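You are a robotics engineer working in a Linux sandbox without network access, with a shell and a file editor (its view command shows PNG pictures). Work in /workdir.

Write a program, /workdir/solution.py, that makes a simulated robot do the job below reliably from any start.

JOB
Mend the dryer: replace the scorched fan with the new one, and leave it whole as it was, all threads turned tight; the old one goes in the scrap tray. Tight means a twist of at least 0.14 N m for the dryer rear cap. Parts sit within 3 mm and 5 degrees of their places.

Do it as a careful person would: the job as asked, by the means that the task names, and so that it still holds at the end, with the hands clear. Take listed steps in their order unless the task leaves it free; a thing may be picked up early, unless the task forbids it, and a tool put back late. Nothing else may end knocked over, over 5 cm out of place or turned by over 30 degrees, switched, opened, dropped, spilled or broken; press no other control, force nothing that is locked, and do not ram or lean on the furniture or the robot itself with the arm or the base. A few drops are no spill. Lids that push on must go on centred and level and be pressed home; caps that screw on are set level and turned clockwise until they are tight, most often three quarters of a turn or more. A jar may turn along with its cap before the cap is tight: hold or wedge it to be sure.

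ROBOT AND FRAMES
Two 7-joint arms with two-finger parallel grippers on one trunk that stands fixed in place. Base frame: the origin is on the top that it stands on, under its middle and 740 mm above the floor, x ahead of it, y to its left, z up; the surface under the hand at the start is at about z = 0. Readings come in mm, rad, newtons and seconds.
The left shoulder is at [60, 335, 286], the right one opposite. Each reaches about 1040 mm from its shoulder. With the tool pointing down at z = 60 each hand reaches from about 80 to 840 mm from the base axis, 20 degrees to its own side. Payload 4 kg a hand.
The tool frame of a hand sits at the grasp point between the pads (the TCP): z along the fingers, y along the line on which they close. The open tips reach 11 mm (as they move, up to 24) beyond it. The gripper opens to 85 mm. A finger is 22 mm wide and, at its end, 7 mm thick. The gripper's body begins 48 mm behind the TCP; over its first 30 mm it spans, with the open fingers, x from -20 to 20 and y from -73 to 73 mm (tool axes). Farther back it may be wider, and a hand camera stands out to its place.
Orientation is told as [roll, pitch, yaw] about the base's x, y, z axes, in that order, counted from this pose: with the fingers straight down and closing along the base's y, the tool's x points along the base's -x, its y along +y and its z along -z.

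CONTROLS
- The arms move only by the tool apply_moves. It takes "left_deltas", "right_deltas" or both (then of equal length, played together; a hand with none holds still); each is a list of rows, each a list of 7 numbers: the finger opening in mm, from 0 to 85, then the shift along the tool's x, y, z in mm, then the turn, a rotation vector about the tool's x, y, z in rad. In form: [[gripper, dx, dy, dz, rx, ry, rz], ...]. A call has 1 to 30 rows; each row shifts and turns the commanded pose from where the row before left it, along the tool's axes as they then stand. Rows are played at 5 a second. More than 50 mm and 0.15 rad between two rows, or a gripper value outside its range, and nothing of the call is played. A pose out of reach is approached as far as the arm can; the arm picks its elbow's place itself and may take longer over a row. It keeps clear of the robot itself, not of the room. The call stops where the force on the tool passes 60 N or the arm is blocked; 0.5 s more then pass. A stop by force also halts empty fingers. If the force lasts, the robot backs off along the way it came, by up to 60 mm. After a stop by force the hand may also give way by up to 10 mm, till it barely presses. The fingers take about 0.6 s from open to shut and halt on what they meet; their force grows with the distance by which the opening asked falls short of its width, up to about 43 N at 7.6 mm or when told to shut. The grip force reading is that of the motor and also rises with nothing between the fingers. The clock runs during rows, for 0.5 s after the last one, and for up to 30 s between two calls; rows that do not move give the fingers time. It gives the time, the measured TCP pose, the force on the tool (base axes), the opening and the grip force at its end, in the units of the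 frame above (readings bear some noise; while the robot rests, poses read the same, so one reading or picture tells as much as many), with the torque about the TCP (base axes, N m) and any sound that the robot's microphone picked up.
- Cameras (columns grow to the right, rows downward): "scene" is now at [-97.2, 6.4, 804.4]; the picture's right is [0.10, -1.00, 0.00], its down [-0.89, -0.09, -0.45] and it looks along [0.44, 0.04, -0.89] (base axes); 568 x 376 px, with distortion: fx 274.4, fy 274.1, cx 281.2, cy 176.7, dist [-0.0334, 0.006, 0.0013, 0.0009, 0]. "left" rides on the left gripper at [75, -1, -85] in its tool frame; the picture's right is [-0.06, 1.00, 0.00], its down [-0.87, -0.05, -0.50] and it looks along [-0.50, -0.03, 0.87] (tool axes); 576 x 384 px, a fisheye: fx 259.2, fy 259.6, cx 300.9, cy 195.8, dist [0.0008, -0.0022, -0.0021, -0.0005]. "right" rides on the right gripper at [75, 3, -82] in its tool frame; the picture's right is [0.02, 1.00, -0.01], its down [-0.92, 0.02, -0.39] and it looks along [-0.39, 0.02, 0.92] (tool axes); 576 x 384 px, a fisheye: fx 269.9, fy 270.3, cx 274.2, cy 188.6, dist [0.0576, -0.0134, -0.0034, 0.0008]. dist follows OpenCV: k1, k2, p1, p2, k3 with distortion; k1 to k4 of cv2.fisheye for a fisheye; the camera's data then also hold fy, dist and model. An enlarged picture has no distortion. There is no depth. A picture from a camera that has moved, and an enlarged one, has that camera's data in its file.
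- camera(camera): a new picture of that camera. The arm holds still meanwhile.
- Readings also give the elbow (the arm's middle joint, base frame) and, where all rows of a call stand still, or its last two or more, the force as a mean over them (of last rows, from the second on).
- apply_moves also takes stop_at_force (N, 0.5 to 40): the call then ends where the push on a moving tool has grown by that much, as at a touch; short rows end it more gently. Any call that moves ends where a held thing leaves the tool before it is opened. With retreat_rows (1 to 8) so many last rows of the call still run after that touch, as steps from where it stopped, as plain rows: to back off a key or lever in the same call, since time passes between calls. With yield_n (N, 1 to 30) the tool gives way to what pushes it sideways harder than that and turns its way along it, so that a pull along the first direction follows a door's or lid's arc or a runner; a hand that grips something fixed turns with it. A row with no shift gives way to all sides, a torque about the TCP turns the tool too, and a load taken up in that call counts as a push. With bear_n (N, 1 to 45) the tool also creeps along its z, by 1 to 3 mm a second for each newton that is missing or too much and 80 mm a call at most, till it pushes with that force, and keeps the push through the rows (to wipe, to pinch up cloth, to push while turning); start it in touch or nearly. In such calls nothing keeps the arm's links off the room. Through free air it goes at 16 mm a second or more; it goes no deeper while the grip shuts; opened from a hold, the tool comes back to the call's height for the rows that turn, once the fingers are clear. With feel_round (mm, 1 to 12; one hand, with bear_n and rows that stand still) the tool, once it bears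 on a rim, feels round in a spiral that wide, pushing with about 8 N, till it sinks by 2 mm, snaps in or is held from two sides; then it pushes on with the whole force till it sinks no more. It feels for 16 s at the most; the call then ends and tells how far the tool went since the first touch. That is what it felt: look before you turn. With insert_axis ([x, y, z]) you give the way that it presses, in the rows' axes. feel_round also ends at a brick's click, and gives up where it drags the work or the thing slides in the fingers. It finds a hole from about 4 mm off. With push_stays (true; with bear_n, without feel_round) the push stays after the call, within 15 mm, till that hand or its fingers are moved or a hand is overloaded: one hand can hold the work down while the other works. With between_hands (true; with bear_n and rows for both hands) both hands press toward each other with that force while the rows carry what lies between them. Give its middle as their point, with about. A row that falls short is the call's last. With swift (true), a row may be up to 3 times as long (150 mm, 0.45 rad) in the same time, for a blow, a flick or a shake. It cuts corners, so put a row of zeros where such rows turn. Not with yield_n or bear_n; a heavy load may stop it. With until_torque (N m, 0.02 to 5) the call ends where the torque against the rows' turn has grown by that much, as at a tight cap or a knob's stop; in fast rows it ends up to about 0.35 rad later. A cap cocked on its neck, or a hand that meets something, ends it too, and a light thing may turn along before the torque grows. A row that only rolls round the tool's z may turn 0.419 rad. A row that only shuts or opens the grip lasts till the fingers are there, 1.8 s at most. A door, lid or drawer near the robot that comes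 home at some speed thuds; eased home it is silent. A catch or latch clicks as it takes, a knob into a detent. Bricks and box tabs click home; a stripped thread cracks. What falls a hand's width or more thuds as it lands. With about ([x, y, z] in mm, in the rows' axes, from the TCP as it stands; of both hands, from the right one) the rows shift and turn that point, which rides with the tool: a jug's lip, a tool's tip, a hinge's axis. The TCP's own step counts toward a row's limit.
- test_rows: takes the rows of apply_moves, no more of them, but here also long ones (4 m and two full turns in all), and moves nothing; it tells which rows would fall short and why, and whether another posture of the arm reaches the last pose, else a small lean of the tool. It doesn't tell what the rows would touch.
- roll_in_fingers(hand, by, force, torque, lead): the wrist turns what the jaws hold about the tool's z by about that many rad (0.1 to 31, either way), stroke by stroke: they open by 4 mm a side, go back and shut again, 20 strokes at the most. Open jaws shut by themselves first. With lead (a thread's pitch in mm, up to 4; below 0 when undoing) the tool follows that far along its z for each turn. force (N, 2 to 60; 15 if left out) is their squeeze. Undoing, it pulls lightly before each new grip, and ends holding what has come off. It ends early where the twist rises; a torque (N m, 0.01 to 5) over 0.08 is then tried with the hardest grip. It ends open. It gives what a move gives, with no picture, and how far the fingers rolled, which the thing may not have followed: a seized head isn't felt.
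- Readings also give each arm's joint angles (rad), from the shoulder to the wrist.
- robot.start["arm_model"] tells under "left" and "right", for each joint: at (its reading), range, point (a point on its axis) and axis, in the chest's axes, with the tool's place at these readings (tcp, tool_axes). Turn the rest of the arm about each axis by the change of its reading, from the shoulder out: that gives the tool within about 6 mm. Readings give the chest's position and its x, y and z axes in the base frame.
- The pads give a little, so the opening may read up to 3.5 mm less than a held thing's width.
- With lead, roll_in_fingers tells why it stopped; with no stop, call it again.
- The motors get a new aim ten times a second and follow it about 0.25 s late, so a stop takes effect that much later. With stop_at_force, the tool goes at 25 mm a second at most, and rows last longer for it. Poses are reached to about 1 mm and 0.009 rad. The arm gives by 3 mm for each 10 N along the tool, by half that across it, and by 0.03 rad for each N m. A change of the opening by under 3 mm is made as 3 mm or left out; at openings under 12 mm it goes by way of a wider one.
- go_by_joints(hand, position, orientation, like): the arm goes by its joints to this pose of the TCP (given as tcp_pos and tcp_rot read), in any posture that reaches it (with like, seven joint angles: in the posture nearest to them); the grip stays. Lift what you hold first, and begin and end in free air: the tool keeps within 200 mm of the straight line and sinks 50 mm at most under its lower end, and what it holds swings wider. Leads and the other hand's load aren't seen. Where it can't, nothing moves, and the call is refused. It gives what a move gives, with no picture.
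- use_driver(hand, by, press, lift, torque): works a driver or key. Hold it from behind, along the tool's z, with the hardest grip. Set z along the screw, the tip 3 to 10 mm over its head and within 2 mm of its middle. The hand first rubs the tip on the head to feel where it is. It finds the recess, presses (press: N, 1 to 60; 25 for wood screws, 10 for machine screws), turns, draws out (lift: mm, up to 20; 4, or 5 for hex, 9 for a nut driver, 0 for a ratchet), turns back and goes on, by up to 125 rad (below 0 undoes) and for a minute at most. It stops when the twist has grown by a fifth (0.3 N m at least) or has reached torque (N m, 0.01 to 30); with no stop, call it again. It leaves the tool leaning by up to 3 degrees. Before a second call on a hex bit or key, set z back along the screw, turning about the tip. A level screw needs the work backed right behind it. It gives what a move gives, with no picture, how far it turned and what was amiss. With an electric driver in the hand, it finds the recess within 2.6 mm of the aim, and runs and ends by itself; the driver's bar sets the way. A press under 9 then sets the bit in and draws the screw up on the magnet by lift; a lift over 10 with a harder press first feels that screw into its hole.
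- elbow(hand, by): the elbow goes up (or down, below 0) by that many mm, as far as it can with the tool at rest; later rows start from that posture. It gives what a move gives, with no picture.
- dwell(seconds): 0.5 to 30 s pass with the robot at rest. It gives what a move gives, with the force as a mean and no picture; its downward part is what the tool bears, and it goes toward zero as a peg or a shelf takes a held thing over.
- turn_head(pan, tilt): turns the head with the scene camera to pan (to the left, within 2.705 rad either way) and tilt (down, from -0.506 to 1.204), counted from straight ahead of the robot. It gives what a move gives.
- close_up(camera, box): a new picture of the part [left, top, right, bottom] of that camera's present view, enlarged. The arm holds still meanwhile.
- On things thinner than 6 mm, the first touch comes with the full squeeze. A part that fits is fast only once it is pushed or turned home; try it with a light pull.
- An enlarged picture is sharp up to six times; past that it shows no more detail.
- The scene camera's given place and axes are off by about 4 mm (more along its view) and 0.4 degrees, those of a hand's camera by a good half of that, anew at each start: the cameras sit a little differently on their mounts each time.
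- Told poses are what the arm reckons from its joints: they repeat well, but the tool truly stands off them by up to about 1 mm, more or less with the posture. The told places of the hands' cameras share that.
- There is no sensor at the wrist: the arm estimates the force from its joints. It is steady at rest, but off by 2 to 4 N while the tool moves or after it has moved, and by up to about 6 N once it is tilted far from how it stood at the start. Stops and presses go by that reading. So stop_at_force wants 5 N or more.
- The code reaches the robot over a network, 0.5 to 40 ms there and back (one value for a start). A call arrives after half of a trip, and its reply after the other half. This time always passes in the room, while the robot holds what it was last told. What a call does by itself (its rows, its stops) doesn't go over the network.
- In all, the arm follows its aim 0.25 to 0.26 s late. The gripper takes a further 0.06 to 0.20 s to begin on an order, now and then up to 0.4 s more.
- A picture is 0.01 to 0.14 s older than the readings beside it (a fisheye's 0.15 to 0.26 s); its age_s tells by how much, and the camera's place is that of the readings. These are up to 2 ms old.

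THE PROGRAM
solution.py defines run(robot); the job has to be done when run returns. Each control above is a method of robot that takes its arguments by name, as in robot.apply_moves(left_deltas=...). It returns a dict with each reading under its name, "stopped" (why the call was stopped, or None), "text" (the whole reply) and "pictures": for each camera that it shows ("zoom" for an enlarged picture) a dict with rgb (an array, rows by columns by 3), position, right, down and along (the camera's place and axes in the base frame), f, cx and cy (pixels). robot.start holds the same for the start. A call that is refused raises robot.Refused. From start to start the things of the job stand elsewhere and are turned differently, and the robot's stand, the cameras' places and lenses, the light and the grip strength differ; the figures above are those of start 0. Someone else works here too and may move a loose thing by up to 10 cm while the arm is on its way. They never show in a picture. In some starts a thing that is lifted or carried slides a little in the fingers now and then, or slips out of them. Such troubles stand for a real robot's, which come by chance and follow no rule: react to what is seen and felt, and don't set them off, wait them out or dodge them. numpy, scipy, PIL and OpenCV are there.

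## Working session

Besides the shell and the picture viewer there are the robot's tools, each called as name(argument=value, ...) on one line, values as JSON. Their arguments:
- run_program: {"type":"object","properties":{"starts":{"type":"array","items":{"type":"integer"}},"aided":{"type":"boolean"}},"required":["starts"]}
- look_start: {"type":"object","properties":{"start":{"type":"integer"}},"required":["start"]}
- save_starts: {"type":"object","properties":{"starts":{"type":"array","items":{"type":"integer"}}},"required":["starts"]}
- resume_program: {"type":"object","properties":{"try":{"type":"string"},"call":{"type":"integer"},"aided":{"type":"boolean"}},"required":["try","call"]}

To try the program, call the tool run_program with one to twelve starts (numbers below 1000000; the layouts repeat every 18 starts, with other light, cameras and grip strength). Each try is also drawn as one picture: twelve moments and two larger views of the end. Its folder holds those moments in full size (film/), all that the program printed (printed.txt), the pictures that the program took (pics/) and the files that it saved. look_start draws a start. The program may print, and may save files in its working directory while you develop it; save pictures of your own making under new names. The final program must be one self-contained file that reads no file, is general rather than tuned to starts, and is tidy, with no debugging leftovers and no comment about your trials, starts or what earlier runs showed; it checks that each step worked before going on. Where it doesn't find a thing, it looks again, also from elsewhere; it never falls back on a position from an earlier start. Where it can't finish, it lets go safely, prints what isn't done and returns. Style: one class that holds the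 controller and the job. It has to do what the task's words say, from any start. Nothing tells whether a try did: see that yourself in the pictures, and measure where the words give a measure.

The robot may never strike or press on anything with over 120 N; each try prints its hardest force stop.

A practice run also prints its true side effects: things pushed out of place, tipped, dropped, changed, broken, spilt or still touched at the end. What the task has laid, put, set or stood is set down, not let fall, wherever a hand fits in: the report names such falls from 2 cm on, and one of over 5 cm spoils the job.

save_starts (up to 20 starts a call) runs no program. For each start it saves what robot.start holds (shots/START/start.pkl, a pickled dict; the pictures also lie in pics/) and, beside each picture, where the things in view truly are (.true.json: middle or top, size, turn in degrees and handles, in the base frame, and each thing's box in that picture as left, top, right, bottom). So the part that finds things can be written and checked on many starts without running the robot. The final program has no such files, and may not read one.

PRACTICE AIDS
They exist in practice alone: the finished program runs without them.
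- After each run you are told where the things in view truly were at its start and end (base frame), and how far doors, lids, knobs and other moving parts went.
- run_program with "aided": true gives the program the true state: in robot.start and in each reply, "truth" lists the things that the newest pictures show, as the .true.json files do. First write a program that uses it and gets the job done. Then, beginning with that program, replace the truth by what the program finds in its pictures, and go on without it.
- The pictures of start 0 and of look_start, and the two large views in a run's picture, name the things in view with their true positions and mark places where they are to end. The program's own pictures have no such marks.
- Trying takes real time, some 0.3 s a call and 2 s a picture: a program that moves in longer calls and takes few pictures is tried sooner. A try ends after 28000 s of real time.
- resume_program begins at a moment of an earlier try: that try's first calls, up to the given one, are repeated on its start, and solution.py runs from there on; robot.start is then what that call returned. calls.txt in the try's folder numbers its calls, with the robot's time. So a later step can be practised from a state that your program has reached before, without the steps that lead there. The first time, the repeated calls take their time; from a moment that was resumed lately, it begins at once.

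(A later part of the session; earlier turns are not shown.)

View /workdir/v/a.png

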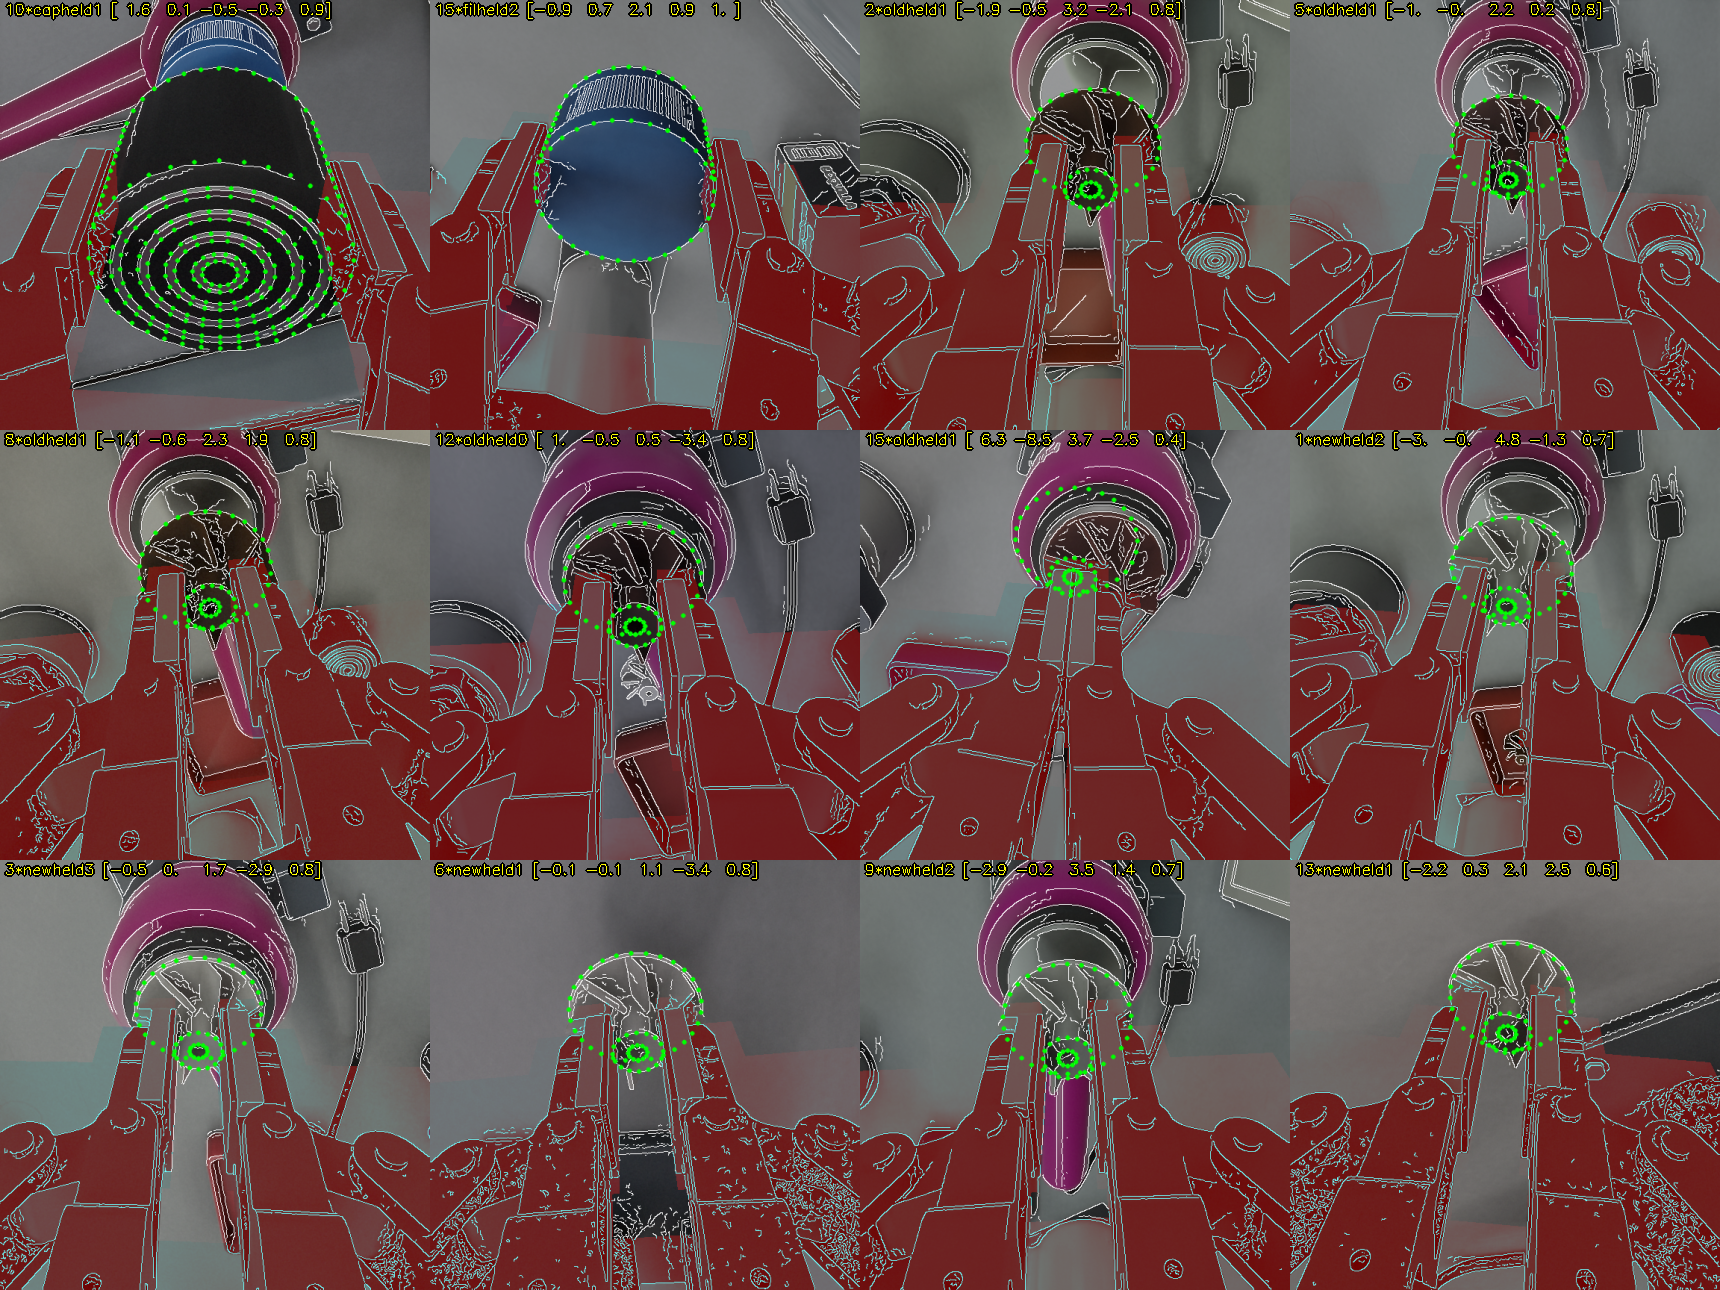

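```bash
cd /workdir && ls dev && cat dev/a_vision.py
```

```text
a_vision.py
base.py
data.py
ev.py
lay.py
motion.py
p1.py
p10.py
p11.py
p12.py
p13.py
p14.py
p2.py
p3.py
p4.py
p5.py
p6.py
p7.py
p8.py
p9.py
parts.py
sheet.py
t1.py
t2.py
t3.py
t4.py
t5.py
t6.py
vis.py
"""Replace the scorched fan of a hair dryer that stands nose down in its stand.

The right arm does the job by its own camera and its sense of force. Lengths are in mm and
angles in rad. A pose is [x, y, z, yaw, lean x, lean y]; a part's place is its top and its axis.
"""
from types import SimpleNamespace

import cv2
import numpy as np
from scipy import ndimage
from scipy.optimize import least_squares
from scipy.spatial import cKDTree
from scipy.spatial.transform import Rotation

UP = np.array([0.0, 0.0, 1.0])
DOWN = np.diag([-1.0, 1.0, -1.0])


def unit(vectors):
    return vectors / np.maximum(np.linalg.norm(vectors, axis=-1, keepdims=True), 1e-9)


def level(angles):
    return np.stack([np.cos(angles), np.sin(angles), np.zeros_like(angles)], -1)


def lattice(xs, ys, zs):
    return np.stack(np.meshgrid(xs, ys, zs, indexing='ij'), -1).astype(float)


def fingertip(opening):
    """How far the tips reach beyond the TCP at this opening."""
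    return 24.4 - 13.4 * (opening / 85) ** 2


def pixels(view, points):
    p = (points - view.origin) @ view.axes
    if view.bend is None:
        scale = 1 / np.maximum(p[..., 2], 1e-3)
    else:
        off = np.hypot(p[..., 0], p[..., 1]) + 1e-9
        angle = np.arctan2(off, p[..., 2])
        scale = angle * np.polyval(view.bend, np.minimum(angle, 1.4) ** 2) / off
    return (p[..., :2] * scale[..., None] * view.focal + view.middle).astype(np.float32)


def rays(view, where):
    p = (where - view.middle) / view.focal
    off = np.linalg.norm(p, axis=-1, keepdims=True) + 1e-9
    angle = np.arctan(off)
    if view.bend is not None:
        for _ in range(10):
            angle = off / np.polyval(view.bend, np.minimum(angle, 1.4) ** 2)
    return np.concatenate([p / off * np.sin(angle), np.cos(angle)], -1) @ view.axes.T


def sample(view, image, points):
    """The image at a two-dimensional array of points; zero outside the picture."""
    return cv2.remap(image, pixels(view, points), None, cv2.INTER_LINEAR)


def make_view(picture, tcp, tool, opening, trim):
    """A hand-camera picture, its place corrected by trim (shift and turn in the tool's axes)."""
    axes = np.stack([picture[key] for key in ('right', 'down', 'along')], 1)
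    view = SimpleNamespace(
        rgb=np.asarray(picture['rgb'], np.float32), tcp=tcp, tool=tool, edges={},
        origin=np.asarray(picture['position']) + tool @ trim[:3],
        axes=tool @ Rotation.from_rotvec(trim[3:]).as_matrix() @ tool.T @ axes,
        focal=np.array([picture['f'], picture.get('fy', picture['f'])]),
        middle=np.array([picture['cx'], picture['cy']]),
        bend=[*picture['dist'][::-1], 1] if picture.get('model') == 'fisheye' else None)
    view.clear = np.ones(view.rgb.shape[:2], np.uint8)
    pad, tip = opening / 2, fingertip(opening)
    for xs, ys, zs in (((-12, 12), (pad - 0.5, pad + 9), (tip + 1, tip - 40)),
                       ((-15, 15), (pad + 5, pad + 16), (tip - 17, tip - 40)),
                       ((-20, 20), (pad + 2, pad + 35), (tip - 36, -50)),
                       ((-30, 30), (0, 75), (-52, -66))):
        for side in (-1, 1):
            corners = tcp + lattice(xs, side * np.array(ys), zs).reshape(-1, 3) @ tool.T
            outline = np.int32(np.clip(pixels(view, corners), -20000, 20000))
            cv2.fillConvexPoly(view.clear, cv2.convexHull(outline), 0)
    if view.bend is not None:
        dark, _ = ndimage.label(cv2.blur(view.rgb.max(2), (5, 5)) < 12)
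        view.clear[np.isin(dark, [k for k in dark[[0, 0, -1, -1], [0, -1, 0, -1]] if k])] = 0
        view.clear = cv2.erode(view.clear, np.ones((17, 17), np.uint8))
    return view


def edge_map(view, blur):
    """Thin edges as vectors of their doubled angle, spread over blur pixels."""
    if 0 not in view.edges:
        down, right = np.gradient(np.log(cv2.GaussianBlur(view.rgb, (0, 0), 1.2) + 10), axis=(0, 1))
        slope = np.sqrt(((right + 1j * down) ** 2).mean(2))
        floor = 2.5 * np.median(np.abs(slope)) + 0.002
        ridge = cv2.Canny(np.int16(slope.real * 1e4), np.int16(slope.imag * 1e4), floor * 1e4, floor * 1.6e4, L2gradient=True)
        field = -(ridge > 0).astype(float) * slope ** 2 / (np.abs(slope) ** 2 + floor ** 2)
        view.edges[0] = np.dstack([field.real, field.imag]).astype(np.float32)
    if blur not in view.edges:
        spread = cv2.GaussianBlur(view.edges[0], (0, 0), blur) * np.float32(blur * 2.5)
        view.edges[blur] = spread / np.maximum(1, np.linalg.norm(spread, axis=2, keepdims=True) / 1.1)
    return view.edges[blur]


def contour(part, eye, tops, axes):
    """Points on a part's circles and flanks, their directions and whether the eye sees them."""
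    height = ((eye - tops) * axes).sum(1, keepdims=True)
    across = eye - tops - height * axes + 1e-6
    away = np.linalg.norm(across, axis=1, keepdims=True)
    near = (across / away)[:, None]
    side = np.cross(axes[:, None], near)
    points, directions, seen = [], [], []
    for radius, depth, facing, is_rim in part.circles:
        angles = np.linspace(-np.pi, np.pi, int(10 + radius), endpoint=False)[:, None]
        points.append((tops - depth * axes)[:, None] + radius * (near * np.cos(angles) + side * np.sin(angles)))
        directions.append(side * np.cos(angles) - near * np.sin(angles))
        seen.append((facing * (height + depth) > 0.15 * away * (not is_rim)) | is_rim & (away * np.cos(angles.T) > radius))
    for radius, first, last in part.flanks:
        depths = np.arange(first, last, 3.0)[:, None]
        cos = np.minimum(radius / away, 1)[:, None]
        for sign in (-1, 1):
            points.append(tops[:, None] - depths * axes[:, None] + radius * (near * cos + sign * side * np.sqrt(1 - cos ** 2)))
            directions.append(np.broadcast_to(axes[:, None], points[-1].shape))
            seen.append(np.broadcast_to(away > 1.5 * radius, points[-1].shape[:2]))
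    return [np.concatenate(each, 1) for each in (points, directions, seen)]


def support(part, views, tops, axes, slack):
    """For each place: how many contour points lie within slack of an edge, and how many are in sight."""
    hits, counts = np.zeros(len(tops)), np.zeros(len(tops))
    for view in views:
        blur = max(1.0, round(2 * slack * view.focal[0] / np.linalg.norm(tops.mean(0) - view.origin)) / 2)
        for first in range(0, len(tops), 2000):
            batch = slice(first, first + 2000)
            points, directions, seen = contour(part, view.origin, tops[batch], axes[batch])
            where = pixels(view, points)
            x, y = np.moveaxis(unit(pixels(view, points + 0.5 * directions) - where), 2, 0)
            edge = cv2.remap(edge_map(view, blur), where, None, cv2.INTER_LINEAR)
            seen = seen * cv2.remap(view.clear, where, None, cv2.INTER_NEAREST)
            hits[batch] += (seen * np.maximum(0, edge[..., 0] * (x * x - y * y) + edge[..., 1] * 2 * x * y)).sum(1)
            counts[batch] += seen.sum(1)
    return hits, counts


def fit(part, views, tops, axes, shifts, turns=(), slack=1.5, tries=3):
    """The best of the seeded places, refined along the given shifts of the top and turns of the axis."""
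    def merit(tops, axes, slack):
        hits, counts = support(part, views, tops, axes, slack)
        return hits - 0.4 * counts

    axes = np.broadcast_to(axes, tops.shape)
    shifts, turns = np.reshape(shifts, (-1, 3)), np.reshape(turns, (-1, 3))
    merits, random, best = merit(tops, axes, slack), np.random.default_rng(0), None
    for _ in range(min(tries, len(tops))):
        top, axis = tops[merits.argmax()], axes[merits.argmax()]
        merits[(np.linalg.norm(tops - top, axis=1) < 3 * slack) & (axes @ axis > 0.9)] = -np.inf
        mean, spread = np.zeros(len(shifts) + len(turns)), np.eye(len(shifts) + len(turns))
        for width in np.geomspace(slack, 0.2, 12):
            steps = np.vstack([mean, random.multivariate_normal(mean, spread, 30 * len(mean))])
            new_axes = unit(axis + np.cross(steps[:, len(shifts):] @ turns, axis))
            new_tops = top + steps[:, :len(shifts)] @ shifts + (new_axes - axis) * part.height / 2
            elite = steps[np.argsort(-merit(new_tops, new_axes, width))[:len(steps) // 7]]
            spread = 0.4 * spread + 0.6 * (elite - mean).T @ (elite - mean) / len(elite)
            mean = elite.mean(0)
        (hits,), (count,) = support(part, views, new_tops[:1], new_axes[:1], 0.35)
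        if best is None or hits - 0.4 * count > best.merit:
            best = SimpleNamespace(top=new_tops[0], axis=new_axes[0], merit=hits - 0.4 * count,
                                   share=hits / max(count, 25 * len(views)))
    return best


def make_parts(size):
    """The cap, the filter and the two fans of a dryer of this relative size.

    A circle is (radius, depth under the top, the way its face looks, whether it is an outer rim),
    a flank is (radius, from depth, to depth), and the hull lists the circles that a part can rest on.
    """
    def part(name, circles, flanks, hull, **more):
        return SimpleNamespace(
            name=name, circles=[(r * size, d * size, f, rim) for r, d, f, rim in circles],
            flanks=size * np.array(flanks), hull=size * np.array(hull),
            radius=size * hull[-1][0], height=size * hull[-1][1], **more)

    rings = [(4.83 + 5.84 * i + side, 0, 1, False) for i in range(4) for side in (-1.03, 1.03)]
    fan = ([(2.55, 0, 1, False), (6.7, 0, 1, True), (19.8, 18.6, 1, True), (2.7, 19.4, -1, False), (19.8, 19.4, -1, False)],
           [], [(6.8, 0), (19.8, 9), (19.8, 19.4)])
    return [
        part('cap', rings + [(28.4, 1.8, 1, True), (28.4, 41.8, -1, True), (26, 41.8, -1, False)], [(28.6, 4, 41)], [(28.6, 0), (28.6, 41.8)]),
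        part('filter', [(22.95, 0.3, 1, True), (23.55, 29, -1, True), (21, 29, -1, False)], [(23.5, 2, 28)], [(23.5, 0), (23.5, 29.2)]),
        part('old fan', *fan),
        part('new fan', *fan)]
```

```bash
cd /workdir && cat dev/vis.py && cat dev/t3.py && cat dev/data.py && cat dev/parts.py
```

```text
import numpy as np, cv2
from scipy import ndimage
from scipy.optimize import least_squares, minimize
from scipy.spatial import cKDTree
from scipy.spatial.transform import Rotation

class View:
    def __init__(self, picture, tool):
        self.rgb = np.asarray(picture['rgb'], np.float32)
        self.origin = np.array(picture['position'], float)
        self.axes = np.stack([picture[k] for k in ('right', 'down', 'along')], 1).astype(float)
        self.focal = np.array([picture['f'], picture.get('fy', picture['f'])])
        self.middle = np.array([picture['cx'], picture['cy']])
        self.bend = np.array(picture['dist'], float) if picture.get('model') == 'fisheye' else None
        self.tool = tool
    def pixel(self, points):
        p = (np.asarray(points, float) - self.origin) @ self.axes
        if self.bend is None:
            scale = 1 / np.maximum(p[..., 2], 1e-6)
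        else:
            off = np.hypot(p[..., 0], p[..., 1]) + 1e-9
            angle = np.arctan2(off, p[..., 2])
            scale = angle * np.polyval([*self.bend[::-1], 1], np.minimum(angle, 1.4) ** 2) / off
        return p[..., :2] * scale[..., None] * self.focal + self.middle
    def ray(self, pixels):
        p = (np.asarray(pixels, float) - self.middle) / self.focal
        off = np.linalg.norm(p, axis=-1, keepdims=True) + 1e-9
        angle = np.arctan(off)
        if self.bend is not None:
            for _ in range(10):
                angle = off / np.polyval([*self.bend[::-1], 1], np.minimum(angle, 1.4) ** 2)
        return np.concatenate([p / off * np.sin(angle), np.cos(angle)], -1) @ self.axes.T
    def sample(self, image, points, border=cv2.BORDER_REPLICATE):
        return cv2.remap(image, self.pixel(points).astype(np.float32), None, cv2.INTER_LINEAR, borderMode=border)
    def open_sight(self):
        """Pixels that show the room rather than the open fingers or the rim of the lens."""
        h, w = self.rgb.shape[:2]
        mask = np.ones((h, w), np.uint8)
        p, R = self.tool
        for side in (-1, 1):
            for box in (((-20, 22), (33, 60), (20, -30)), ((-30, 28), (28, 84), (-8, -50)), ((-38, 34), (0, 84), (-46, -66))):
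                corners = np.array([[x, y * side, z] for x in box[0] for y in box[1] for z in box[2]])
                cv2.fillConvexPoly(mask, cv2.convexHull(np.int32(self.pixel(p + corners @ R.T))), 0)
        dark, _ = ndimage.label(cv2.blur(self.rgb.max(2), (5, 5)) < 12)
        rim = np.isin(dark, [k for k in dark[[0, 0, -1, -1], [0, -1, 0, -1]] if k])
        return (mask > 0) & ~ndimage.binary_dilation(rim, iterations=8)

def grid(centre, half, step):
    t = np.arange(-half, half + step / 2, step)
    return np.stack([*np.meshgrid(t, t, indexing='ij'), np.zeros((len(t), len(t)))], -1) + centre

def relief(ref, others):
    """Points on the edges that the first view shows, placed by sweeping their depth against the other views."""
    def detail(view):
        image = np.log(cv2.GaussianBlur(view.rgb, (0, 0), 0.8) + 25)
        return image - cv2.GaussianBlur(image, (0, 0), 4)
    h, w = ref.rgb.shape[:2]
    coarse = ref.ray(np.stack(np.meshgrid(np.arange(w // 4), np.arange(h // 4)), -1) * 4 + 1.5)
    own, images = detail(ref), [detail(v) for v in others]
    edges = cv2.Canny(np.uint8(np.clip(own * 128 + 128, 0, 255)), 25, 45) > 0
    v, u = np.nonzero(edges & ref.open_sight())
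    depths = 1 / np.linspace(1 / 900, 1 / 150, 140)
    cost = np.zeros((len(depths), len(u)))
    total = lambda a: cv2.blur(cv2.transform(a, np.ones((1, 3))), (9, 9))[v, u]
    for i, depth in enumerate(depths):
        for view, image in zip(others, images):
            where = cv2.resize(view.pixel(ref.origin + coarse * depth).astype(np.float32), (w, h))
            seen = cv2.remap(image, where, None, cv2.INTER_LINEAR)
            cost[i] += total((seen - own) ** 2) / total(seen ** 2 + own ** 2) / len(others)
    points = (ref.origin + ref.ray(np.stack([u, v], -1)) * depths[cost.argmin(0), None])[cost.min(0) < 0.12]
    return points[cKDTree(points).query(points, 10)[0][:, -1] < 15]

def bare(view):
    """Pixels that show the bare table: the largest even stretch of the picture."""
    image = np.log(cv2.GaussianBlur(view.rgb, (0, 0), 1.2) + 25)
    slope = np.hypot(*np.gradient(image, axis=(0, 1))).mean(2)
    even = (slope < 0.016) & view.open_sight()
    disc = cv2.getStructuringElement(cv2.MORPH_ELLIPSE, (7, 7))
    labels, _ = ndimage.label(cv2.erode(np.uint8(even), disc))
    best = np.bincount(labels.ravel())[1:].argmax() + 1
    return cv2.dilate(np.uint8(labels == best), disc)
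# radial profiles of cap rings from the nearest-to-vertical zooms
from data import *
from vis import *
L=layouts()
th=np.linspace(0,2*np.pi,180,endpoint=False); rr=np.arange(1,34,0.1)
U=np.stack([np.cos(th),np.sin(th),0*th],-1)[:,None]*rr[None,:,None]
def prof(v,g,c): return v.sample(g,c+U).mean(0)
def centre(v,c):
    g=np.log(cv2.GaussianBlur(v.rgb.mean(2),(0,0),1.5)+10)
    f=lambda d:-np.var(prof(v,g,c+[*d,0])[:235])
    d=min(((x,y) for x in range(-6,7,1) for y in range(-6,7,1)),key=f)
    d=minimize(f,d,method='Nelder-Mead',options=dict(initial_simplex=np.array(d)+[[0,0],[.5,0],[0,.5]],xatol=0.01,fatol=1)).x
    return c+[*d,0]
import re
out={}
for s in range(18):
    c=L[s]['dryer rear cap']; top=np.r_[c['centre'][:2],c['foot_top_z'][1]]
    V=[View(d['cam'],d['frame']) for d in (load(s,i) for i in range(6,11))]; zt=load(s,11)['frame'][0][2]-24.4
    rays=[v.ray(v.pixel(centre(v,top))) for v in V]
    def res(x,touch=True):
        o=[]
        for v,d in zip(V,rays):
            R=v.tool[1]; dd=R@Rotation.from_rotvec(x[6:]/1000).apply(R.T@d); o+=list(np.cross(x[:3]-v.origin-R@x[3:6],dd)/0.25)
        return np.r_[o,x[3:6]/2.5,x[6:]/4,(x[2]-zt)/0.2*touch]
    x0=least_squares(res,np.r_[top,np.zeros(6)],args=(False,)).x
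    r=least_squares(res,x0); x=r.x; out[s]=x
    v=V[0]; R=v.tool[1]; v.origin+=R@x[3:6]; v.axes=R@Rotation.from_rotvec(x[6:]/1000).as_matrix()@R.T@v.axes
    p=np.gradient(prof(v,np.log(v.rgb.mean(2)+10),centre(v,x[:3]))); k=c['size'][0]/57.2
    e=[rr[np.argmax(sg*p*(np.abs(rr-r0*k)<2))] for r0 in(4.6,10.8,16.8,22.8) for sg in(1,-1)]
    print(s,'D',c['size'][0],load(s,12)['width'],'err',np.round(x[:3]-top,1),'notouch',round(x0[2]-top[2],1),'cam',np.round(x[3:],1),'rms',round(np.sqrt((r.fun[:15]**2).sum()/5)*.25,2),np.round(e,1))
pickle.dump(out,open('v/calib.pkl','wb'))
import pickle,glob,numpy as np,cv2,sys
sys.path.insert(0,'/workdir/dev')
from sheet import sheet
from motion import project
from lay import layouts
def rdir(s): return glob.glob(f'/workdir/runs/01[78]_start{s}')[0]
def load(s,i): return pickle.load(open(glob.glob(f'{rdir(s)}/{i:02d}_*.pkl')[0],'rb'))
def bgr(c): return np.ascontiguousarray(np.asarray(c['rgb'])[...,::-1])
def pk(f): return pickle.load(open(f,'rb'))
def show(pattern,out='v/a.png',cols=6,W=288):
    fs=sorted(f for p in pattern.split() for f in glob.glob(p))
    sheet([(bgr(pk(f)['cam']),f.split('start')[-1][:-4]) for f in fs],out,cols,W)
from data import *
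from a_vision import *
CAL=pickle.load(open('/workdir/v/calib.pkl','rb'))
OUT=[22.4,22.7,23.95,22.05,23.7,21.4,23.25,22.5,24.55,23.2,22.15,24.35,23.45,22.85,24.55,22.3,22.45,21.6]
def view(s,pat,k=0):
    d=pk(sorted(glob.glob(f'{rdir(s)}/{pat}.pkl'))[k]); v=make_view(d['cam'],*d['frame'],d['width'],CAL[s][3:]/[1,1,1,1000,1000,1000]); v.truth={t['name']:t for t in d['truth']}; return v
def scaled(circles,flanks,k): return SimpleNamespace(circles=[(r*k,d*k,f,o) for r,d,f,o in circles],flanks=[tuple(k*np.array(f)) for f in flanks])
def draw(v,part,top,axis,edges=False):
    im=np.uint8(255*(v.rgb[...,::-1]/255)**0.7).copy(); edge_map(v,1.0)
    if edges: im=np.uint8(im*.6); im[np.linalg.norm(v.edges[0],axis=2)>0]=(255,255,255)
    im[v.clear==0,2]=110
    if top is not None:
        p,d,seen=contour(part,v.origin,top[None],axis[None])
        for u in pixels(v,p[0][seen[0]]): cv2.circle(im,tuple(np.int32(np.clip(u,-999,999)*16)),40,(0,255,0),-1,cv2.LINE_AA,4)
    return im
```

```bash
cd /workdir && cat dev/motion.py && head -8 dev/p11.py && cat dev/p12.py
```

```text
import numpy as np, cv2, pickle
from scipy.spatial.transform import Rotation
DOWN=np.diag([-1.,1,-1])
SHOULDER={'left':np.array([60.,330]),'right':np.array([60.,-330])}
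def attitude(yaw,lean=(0,0)):
    return Rotation.from_rotvec([lean[0],lean[1],0]).as_matrix()@Rotation.from_rotvec([0,0,yaw]).as_matrix()@DOWN
class M:
    def __init__(s,robot):
        s.robot=robot; s.now=robot.start; s.aim={}; s.opening={}; s.n=0
        for h in SHOULDER:
            s.aim[h]=s.measured(h); s.opening[h]=min(85.,s.now[h+'_grip_width'])
    def frame(s,h='right'):
        return np.array(s.now[h+'_tcp_pos'],float),Rotation.from_euler('xyz',s.now[h+'_tcp_rot']).as_matrix()@DOWN
    def measured(s,h):
        p,R=s.frame(h); ax=np.cross([0,0,-1.],R[:,2]); n=np.linalg.norm(ax)
        lean=ax/max(n,1e-9)*np.arctan2(n,-R[2,2])
        Z=Rotation.from_rotvec(-lean).as_matrix()@R@DOWN; yaw=np.arctan2(Z[1,0],Z[0,0])
        d=p[:2]-SHOULDER[h]; q7=s.now[h+'_joint angles'][6]*(1 if h=='right' else -1)
        near=q7-np.pi+np.arctan2(d[1],d[0]); yaw+=2*np.pi*np.round((near-yaw)/2/np.pi)
        return np.r_[p,yaw,lean[:2]]
    def rows(s,a,b,g,step=40,turn=0.14):
        n=int(max(1,np.ceil(np.linalg.norm(b[:3]-a[:3])/step),np.ceil((abs(b[3]-a[3])+np.linalg.norm(b[4:]-a[4:]))/turn)))
        out=[]
        for i in range(n):
            u,v=a+(b-a)*i/n,a+(b-a)*(i+1)/n; Ru,Rv=attitude(u[3],u[4:]),attitude(v[3],v[4:])
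            out.append([float(g),*(Ru.T@(v[:3]-u[:3])).tolist(),*Rotation.from_matrix(Ru.T@Rv).as_rotvec().tolist()])
        return out
    def move(s,*poses,h='right',step=40,**k):
        rows=[];a=s.aim[h]
        for b in poses:
            b=np.r_[b,np.zeros(6-len(b))]; rows+=s.rows(a,b,s.opening[h],step); a=b
        for i in range(0,len(rows),30):
            s.now=s.robot.apply_moves(**{h+'_deltas':rows[i:i+30]},**k)
            if s.now['stopped']: break
        m=s.measured(h); e=m-a
        s.aim[h]=a if np.abs(e[:3]).max()<3 and np.abs(e[3:]).max()<0.03 else m
        print(h,np.round(a,2),'err',np.round(e[:3],1),np.round(e[3:],3),s.now[h+'_joint angles'],s.now['stopped'],[k for k in s.now if 'reach' in k])
    def pic(s,name,box=None):
        r=s.robot.camera(camera='right') if box is None else s.robot.close_up(camera='right',box=[int(round(b)) for b in box])
        c=r['pictures']['right' if box is None else 'zoom']
        pickle.dump(dict(cam=c,frame=s.frame(),truth=r.get('truth'),width=s.now['right_grip_width']),open(f'{s.n:02d}_{name}.pkl','wb')); s.n+=1
        return c
def project(c,P):
    P=np.atleast_2d(np.array(P,float))-c['position']
    x,y,z=P@c['right'],P@c['down'],P@c['along']
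    d=c.get('dist'); fy=c.get('fy',c['f'])
    if c.get('model')=='fisheye':
        r=np.hypot(x,y)+1e-9; t=np.arctan2(r,z); td=t*(1+d[0]*t**2+d[1]*t**4+d[2]*t**6+d[3]*t**8)
        a,b=x/r*td,y/r*td
    else:
        a,b=x/z,y/z
        if d is not None:
            r2=a*a+b*b; k=1+d[0]*r2+d[1]*r2**2+d[4]*r2**3
            a,b=a*k+2*d[2]*a*b+d[3]*(r2+2*a*a), b*k+d[2]*(r2+2*b*b)+2*d[3]*a*b
    return np.stack([a*c['f']+c['cx'],b*fy+c['cy']],-1)
def box(uv,w): return [uv[0]-w/2,uv[1]-w/3,uv[0]+w/2,uv[1]+w/3]
def thing(r,name):
    t=r['truth']
    if isinstance(t,dict): t=t.get('things',t)
    for a in t:
        if a['name']==name: return a
def eased(x,y,z,yaw,near=280,far=700):
    d=np.array([x,y])-SHOULDER['right']; r=np.hypot(*d); d/=r
    t=np.linspace(-0.7,0.7,281); L=np.hypot(r+309*np.sin(t),z+309*np.cos(t)-286)
    t=t[np.argmin(np.abs(t)+np.maximum(0,np.maximum(near-L,L-far)))]
    return np.array([x,y,z,yaw,-d[1]*t,d[0]*t])
def sq(uv,w):
    u=np.clip(uv[0],w/2,576-w/2); v=np.clip(uv[1],w/2,384-w/2); return [u-w/2,v-w/2,u+w/2,v+w/2]
def run(robot):
    m=M(robot)
    a=m.aim['left']; d=a[:2]-SHOULDER['left']; az=np.arctan2(d[1],d[0]); r=np.hypot(*d)
    way=[]
    for t in np.linspace(0,1,7):
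        b=az+(2.1-az)*t; rr=r+(480-r)*t*t
        way.append([*(SHOULDER['left']+rr*np.array([np.cos(b),np.sin(b)])),430,(a[3]-az)*(1-t*.5)+t*.5*(-np.pi)+b])
    m.move(*way,h='left')
LAY=[(347.0, 173.0, -91.0), (190.0, 160.0, -89.0), (286.0, 139.0, -107.0), (205.0, 9.0, -119.0), (206.0, 140.0, -103.0), (191.0, 93.0, -68.0), (269.0, 27.0, -125.0), (214.0, 104.0, -112.0), (283.0, 235.0, -80.0), (186.0, 91.0, -89.0), (312.0, 146.0, -82.0), (308.0, 96.0, -124.0), (259.0, 26.0, -125.0), (196.0, 113.0, -90.0), (167.0, 136.0, -99.0), (148.0, 99.0, -104.0), (204.0, 205.0, -92.0), (311.0, 73.0, -134.0)]
HAND=[(-14,14,30,-20,22),(-20,20,67,-90,-20),(30,98,16,-120,-72),(0,80,48,-170,-130),(-58,40,40,-135,-85),(-46,46,46,-330,-135)]
def clearance(pose,obs):
    q=(obs[:,:3]-pose[:3])@attitude(pose[3],pose[4:]); best=1e9
    for x0,x1,y,z0,z1 in HAND:
        d=np.linalg.norm(np.maximum(np.maximum([x0,-y,z0]-q,q-[x1,y,z1]),0),axis=1)-obs[:,3]; best=min(best,d.min())
    return best
class J(M):
    held=None
    def log(s,tag):
        r=s.now; p,R=s.frame(); o=''
        if s.held:
            t=thing(r,s.held)
            o='?' if t is None else f"in hand {np.round((np.array(t['centre'])-p)@R,1)} tilt {t.get('tilt')}"
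        print(f"{r['time']:.1f} {tag}",r['right_tcp_pos'],'F',r['right_wrist_force'],'T',r['right_torque'],'g',r['right_grip_width'],r['right_grasp_force'],'q',np.round(r['right_joint angles'],1),r['stopped'],r.get('heard'),[k for k in r if 'reach' in k],o)
    def move(s,*poses,h='right',step=40,rest=0,tag='move',**k):
        rows=[];a=s.aim[h]
        for b in poses:
            b=np.r_[b,np.zeros(6-len(b))]; rows+=s.rows(a,b,s.opening[h],step); a=b
        rows+=[[float(s.opening[h]),0,0,0,0,0,0]]*rest
        for i in range(0,len(rows),30):
            s.now=s.robot.apply_moves(**{h+'_deltas':rows[i:i+30]},**k)
            if s.now['stopped']: break
        m=s.measured(h); e=m-a
        s.aim[h]=a if not s.now['stopped'] and not [k for k in s.now if 'reach' in k] else m
        if s.now['stopped'] and 'line' in s.now['stopped']: s.aim[h]=np.r_[a[:2],m[2],a[3:]]
        s.log(tag+' e'+str(np.round(e[:3],1)))
    def grip(s,g):
        s.opening['right']=g; s.move(rest=2,tag='grip')
    def zoom(s,name,P,mm=90):
        s.move(rest=2,tag='settle'); p,R=s.frame(); c=dict(s.cam0); c['position']=p+R@s.cpos
        for k in('right','down','along'): c[k]=R@s.cax[k]
        return s.pic(name,sq(project(c,P)[0],c['f']*mm/np.linalg.norm(P-c['position'])))
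    def top(s,name):
        t=thing(s.now,name)
        if t is None: t=thing(s.robot.camera(camera='right'),name)
        return np.r_[t['centre'][:2],t['foot_top_z'][1]]
    def yaw0(s,p): return np.arctan2(p[1]+330,p[0]-60)-np.pi
    def plan(s,p):
        best=[]
        for q in np.arange(-2.4,2.41,0.15):
            y=s.yaw0(p)+q; c=min(clearance(eased(p[0],p[1],p[2]+dz,y),s.obs) for dz in range(0,241,30))
            best.append((min(c,35)-2*abs(q)-20*max(0,abs(q)-2),c,q,y))
        print('plan',np.round(max(best),2)); return max(best)[-1]
    def travel(s,p,yaw,z):
        a=s.aim['right']; H=s.high
        s.move(eased(a[0],a[1],max(H,a[2]),a[3]),step=30,tag='up')
        s.move(eased(p[0],p[1],max(H,z),yaw),step=30,tag='over')
        if z<H: s.move(eased(p[0],p[1],z,yaw),step=30,tag='down')
    def inhand(s,name):
        p,R=s.frame(); s.zoom(name,p+R@[0,0,14],100)
    def setdown(s,z):
        a=s.aim['right'].copy(); a[2]=z; s.move(a,step=2,stop_at_force=6,tag='touch')
    def rise(s,dz,step=10,**k):
        a=s.aim['right'].copy(); a[2]+=dz; s.move(a,step=step,tag='rise',**k)
    def roll(s,ang,lead,n,**k):
        g=float(s.opening['right']); a=s.aim['right'].copy(); a[3]-=ang; a[2]-=ang*lead/2/np.pi
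        s.now=s.robot.apply_moves(right_deltas=[[g,0,0,ang*lead/2/np.pi/n,0,0,ang/n]]*n,**k)
        s.aim['right']=a if not s.now['stopped'] else s.measured('right')
        if 'bear_n' in k: s.aim['right'][2]=s.measured('right')[2]
        s.log(f'roll {ang:.2f}')
def run(robot):
    try: job(robot)
    finally: print('\n'*3000)
def job(robot):
    m=J(robot); m.cam0={k:v for k,v in robot.start['pictures']['right'].items() if k!='rgb'}; p,R=m.frame()
    m.cpos=R.T@(m.cam0['position']-p); m.cax={k:R.T@m.cam0[k] for k in('right','down','along')}
    a=m.aim['left']; d=a[:2]-SHOULDER['left']; az=np.arctan2(d[1],d[0]); r=np.hypot(*d)
    way=[]
    for t in np.linspace(0,1,7):
        b=az+(2.1-az)*t; rr=r+(480-r)*t*t
        way.append([*(SHOULDER['left']+rr*np.array([np.cos(b),np.sin(b)])),430,(a[3]-az)*(1-t*.5)+t*.5*(-np.pi)+b])
    m.move(*way,h='left'); seen={}
    for i,p in enumerate([(280,-80),(220,-80),(220,-20),(220,190),(280,190),(280,130)]):
        m.move(eased(*p,380,0),rest=3); c=m.pic('survey')
        for t in m.now['truth']: seen[t['name']+('_top' if 'top' in t else '')]=t
    CAP,FIL,OLD,NEW='dryer rear cap','dryer filter','scorched fan','new fan'
    cap=m.top(CAP); D=seen[CAP]['size'][0]; Hc=seen[CAP]['size'][2]; table=seen[NEW]['foot_top_z'][0]; m.high=cap[2]+75
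    la=np.radians(min(LAY,key=lambda l:np.hypot(l[0]-cap[0],l[1]-cap[1]))[2]); u=np.array([np.cos(la),np.sin(la)]); v=np.array([-u[1],u[0]])
    print('handle',u,'D',D,'table',table,'cap',cap)
    m.obs=np.array([[*cap[:2],z,38] for z in range(0,180,20)]+[[*(cap[:2]+u*t),cap[2]-70,24] for t in range(0,170,20)]+[[60,y,z,50] for y in(-330,330) for z in range(0,400,20)]+[[0,0,z,58] for z in range(0,120,20)],float)
    y0=m.yaw0(cap)
    for dz,q in((110,1.57),(22,1.57),(22,0),(22,-1.57),(110,-1.57)):
        m.move(eased(cap[0],cap[1],cap[2]+dz,y0+q),step=30); m.zoom('cap',cap)
    m.move([*cap[:2],cap[2]+45,y0]); m.opening['right']=14
    m.move([*cap[:2],cap[2]+35,y0],step=3)
    m.move([*cap[:2],cap[2]+15,y0],step=1,stop_at_force=6,tag='TOUCH'); m.pic('touch')
    m.rise(15); m.grip(D+14)
    m.move([*cap[:2],cap[2]+30,y0-1.5],[*cap[:2],cap[2]-12,y0-1.5],step=15)
    for i in range(10):
        m.grip(D-6); m.held=CAP
        if i==0: m.inhand('capheld0')
        m.roll(-3,2.094,10)
        m.rise(4,step=2,rest=2)
        if abs(m.now['right_wrist_force'][2])<4.5 and i>1:
            m.rise(5,step=2,rest=2)
            if abs(m.now['right_wrist_force'][2])<7: break
            m.rise(-5)
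        m.rise(-4); m.held=None; m.grip(D+12); m.roll(3,0,8)
    m.rise(50); m.inhand('capheld1')
    spots=[cap[:2]+u*215+v*105,cap[:2]+u*290+v*85]
    while np.linalg.norm(spots[1]-SHOULDER['right'])<285: spots=[q+v*10-u*4 for q in spots]
    y=m.plan([*spots[0],table+30]); m.travel(spots[0],y,table+Hc+5); m.inhand('capheld2'); m.setdown(table+10); m.held=None; m.grip(D+14); m.rise(70); m.zoom('cappark',m.top(CAP))
    m.travel(cap,y0,cap[2]+40); m.zoom('filter',cap-[0,0,8]); m.move(rest=1); fil=m.top(FIL); Df=thing(m.now,FIL)['size'][0]; print('FILTER',thing(m.now,FIL))
    m.grip(Df+14); m.move([*cap[:2],fil[2]+1,y0],step=12); m.grip(Df-3.5); m.held=FIL; m.inhand('filheld0'); m.rise(8,step=2); m.rise(40); m.inhand('filheld1')
    y2=m.plan([*spots[1],table+30]); m.travel(spots[1],y2,table+50); m.inhand('filheld2'); m.setdown(table+10); m.held=None; m.grip(Df+14); m.rise(70); m.zoom('filpark',m.top(FIL))
    m.travel(cap,y0,cap[2]+40); m.zoom('old',cap-[0,0,18],70); m.move(rest=1); old=m.top(OLD); print('OLD',thing(m.now,OLD))
    m.grip(26); m.move([*cap[:2],old[2]+17,y0],step=12); m.grip(0); m.held=OLD; m.inhand('oldheld0')
    m.rise(30,step=2); m.inhand('oldheld1')
    tr=np.array(seen['scrap tray_top']['top']); print('TRAY',seen['scrap tray_top'])
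    y3=m.plan([*tr[:2],table+40]); m.travel(tr,y3,table+90); m.inhand('oldheld2'); m.pic('overtray'); m.move(rest=1); print('TRAY',[t for t in m.now['truth'] if 'tray' in t['name']])
    m.setdown(table+20); m.held=None; m.grip(26); m.rise(70); m.zoom('intray',tr,120)
    new=np.r_[seen[NEW]['centre'][:2],seen[NEW]['foot_top_z'][1]]; m.grip(85)
    for k in range(3):
        y4=m.plan(new+[0,0,17]); m.travel(new,y4,new[2]+120); m.zoom('new',new,90); m.travel
        m.move(eased(*new[:2],new[2]+45,y4),step=20); m.zoom('new',new,70); m.move(rest=1); n2=m.top(NEW); print('NEW',new,n2)
        if np.linalg.norm(n2-new)<3: break
        print('MOVED'); new=n2
    m.grip(26); m.move([*new[:2],new[2]+17,y4],step=10); m.grip(0); m.held=NEW; m.inhand('newheld0'); m.rise(30); m.inhand('newheld1')
    m.travel(cap,y0,old[2]+17+25); m.inhand('newheld2')
    m.setdown(old[2]+10)
    for k in range(10 if m.now['right_grip_width']>8 else 0):
        m.rise(-3,step=1.5)
        if m.now.get('heard') or m.now['right_wrist_force'][2]>50: break
    m.inhand('newheld3'); m.rise(old[2]+17-m.aim['right'][2]); m.held=None; m.grip(60); m.move([*cap[:2],cap[2]+40,y0],step=10); m.zoom('newon',cap-[0,0,18],70)
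    for k in range(3):
        m.travel(spots[1],y2,table+80); m.zoom('filpark2',np.r_[spots[1],table+25]); m.move(rest=1); p=m.top(FIL); print('FILPARK',spots[1],p)
        if np.linalg.norm(p[:2]-spots[1])<5: break
        print('MOVED'); spots[1]=p[:2]
    m.grip(Df+14); m.move([*p[:2],p[2]+1,y2],step=12); m.grip(Df-3.5); m.held=FIL; m.inhand('filheld3'); m.rise(30)
    m.travel(cap,y0,fil[2]+40); m.inhand('filheld4'); m.setdown(fil[2]-10); m.rise(-4,step=1); m.held=None; m.grip(Df+14); m.move([*cap[:2],cap[2]+40,y0],step=10); m.zoom('filon',cap-[0,0,8])
    m.grip(D+14)
    for k in range(3):
        m.travel(spots[0],y,table+90); m.zoom('cappark2',np.r_[spots[0],table+40]); m.move(rest=1); p=m.top(CAP); print('CAPPARK',spots[0],p)
        if np.linalg.norm(p[:2]-spots[0])<5: break
        print('MOVED'); spots[0]=p[:2]
    m.move([*p[:2],p[2]-12,y],step=12); m.grip(D-6); m.held=CAP; m.inhand('capheld3'); m.rise(30)
    m.travel(cap,y0+1.5,cap[2]+40); m.inhand('capheld4'); m.setdown(cap[2]-20)
    for i in range(10):
        m.roll(3,0,15,bear_n=6,until_torque=0.5)
        done=m.now['stopped']; m.held=None; m.grip(D+12)
        if done: break
        m.roll(-3,0,8); m.aim['right'][2]=m.measured('right')[2]; m.move([*cap[:2],m.top(CAP)[2]-12,m.aim['right'][3]]); m.grip(0); m.held=CAP
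    m.move([*cap[:2],cap[2]+40,m.aim['right'][3]],step=10); m.zoom('capon',cap); m.move(eased(280,-80,380,0))
```

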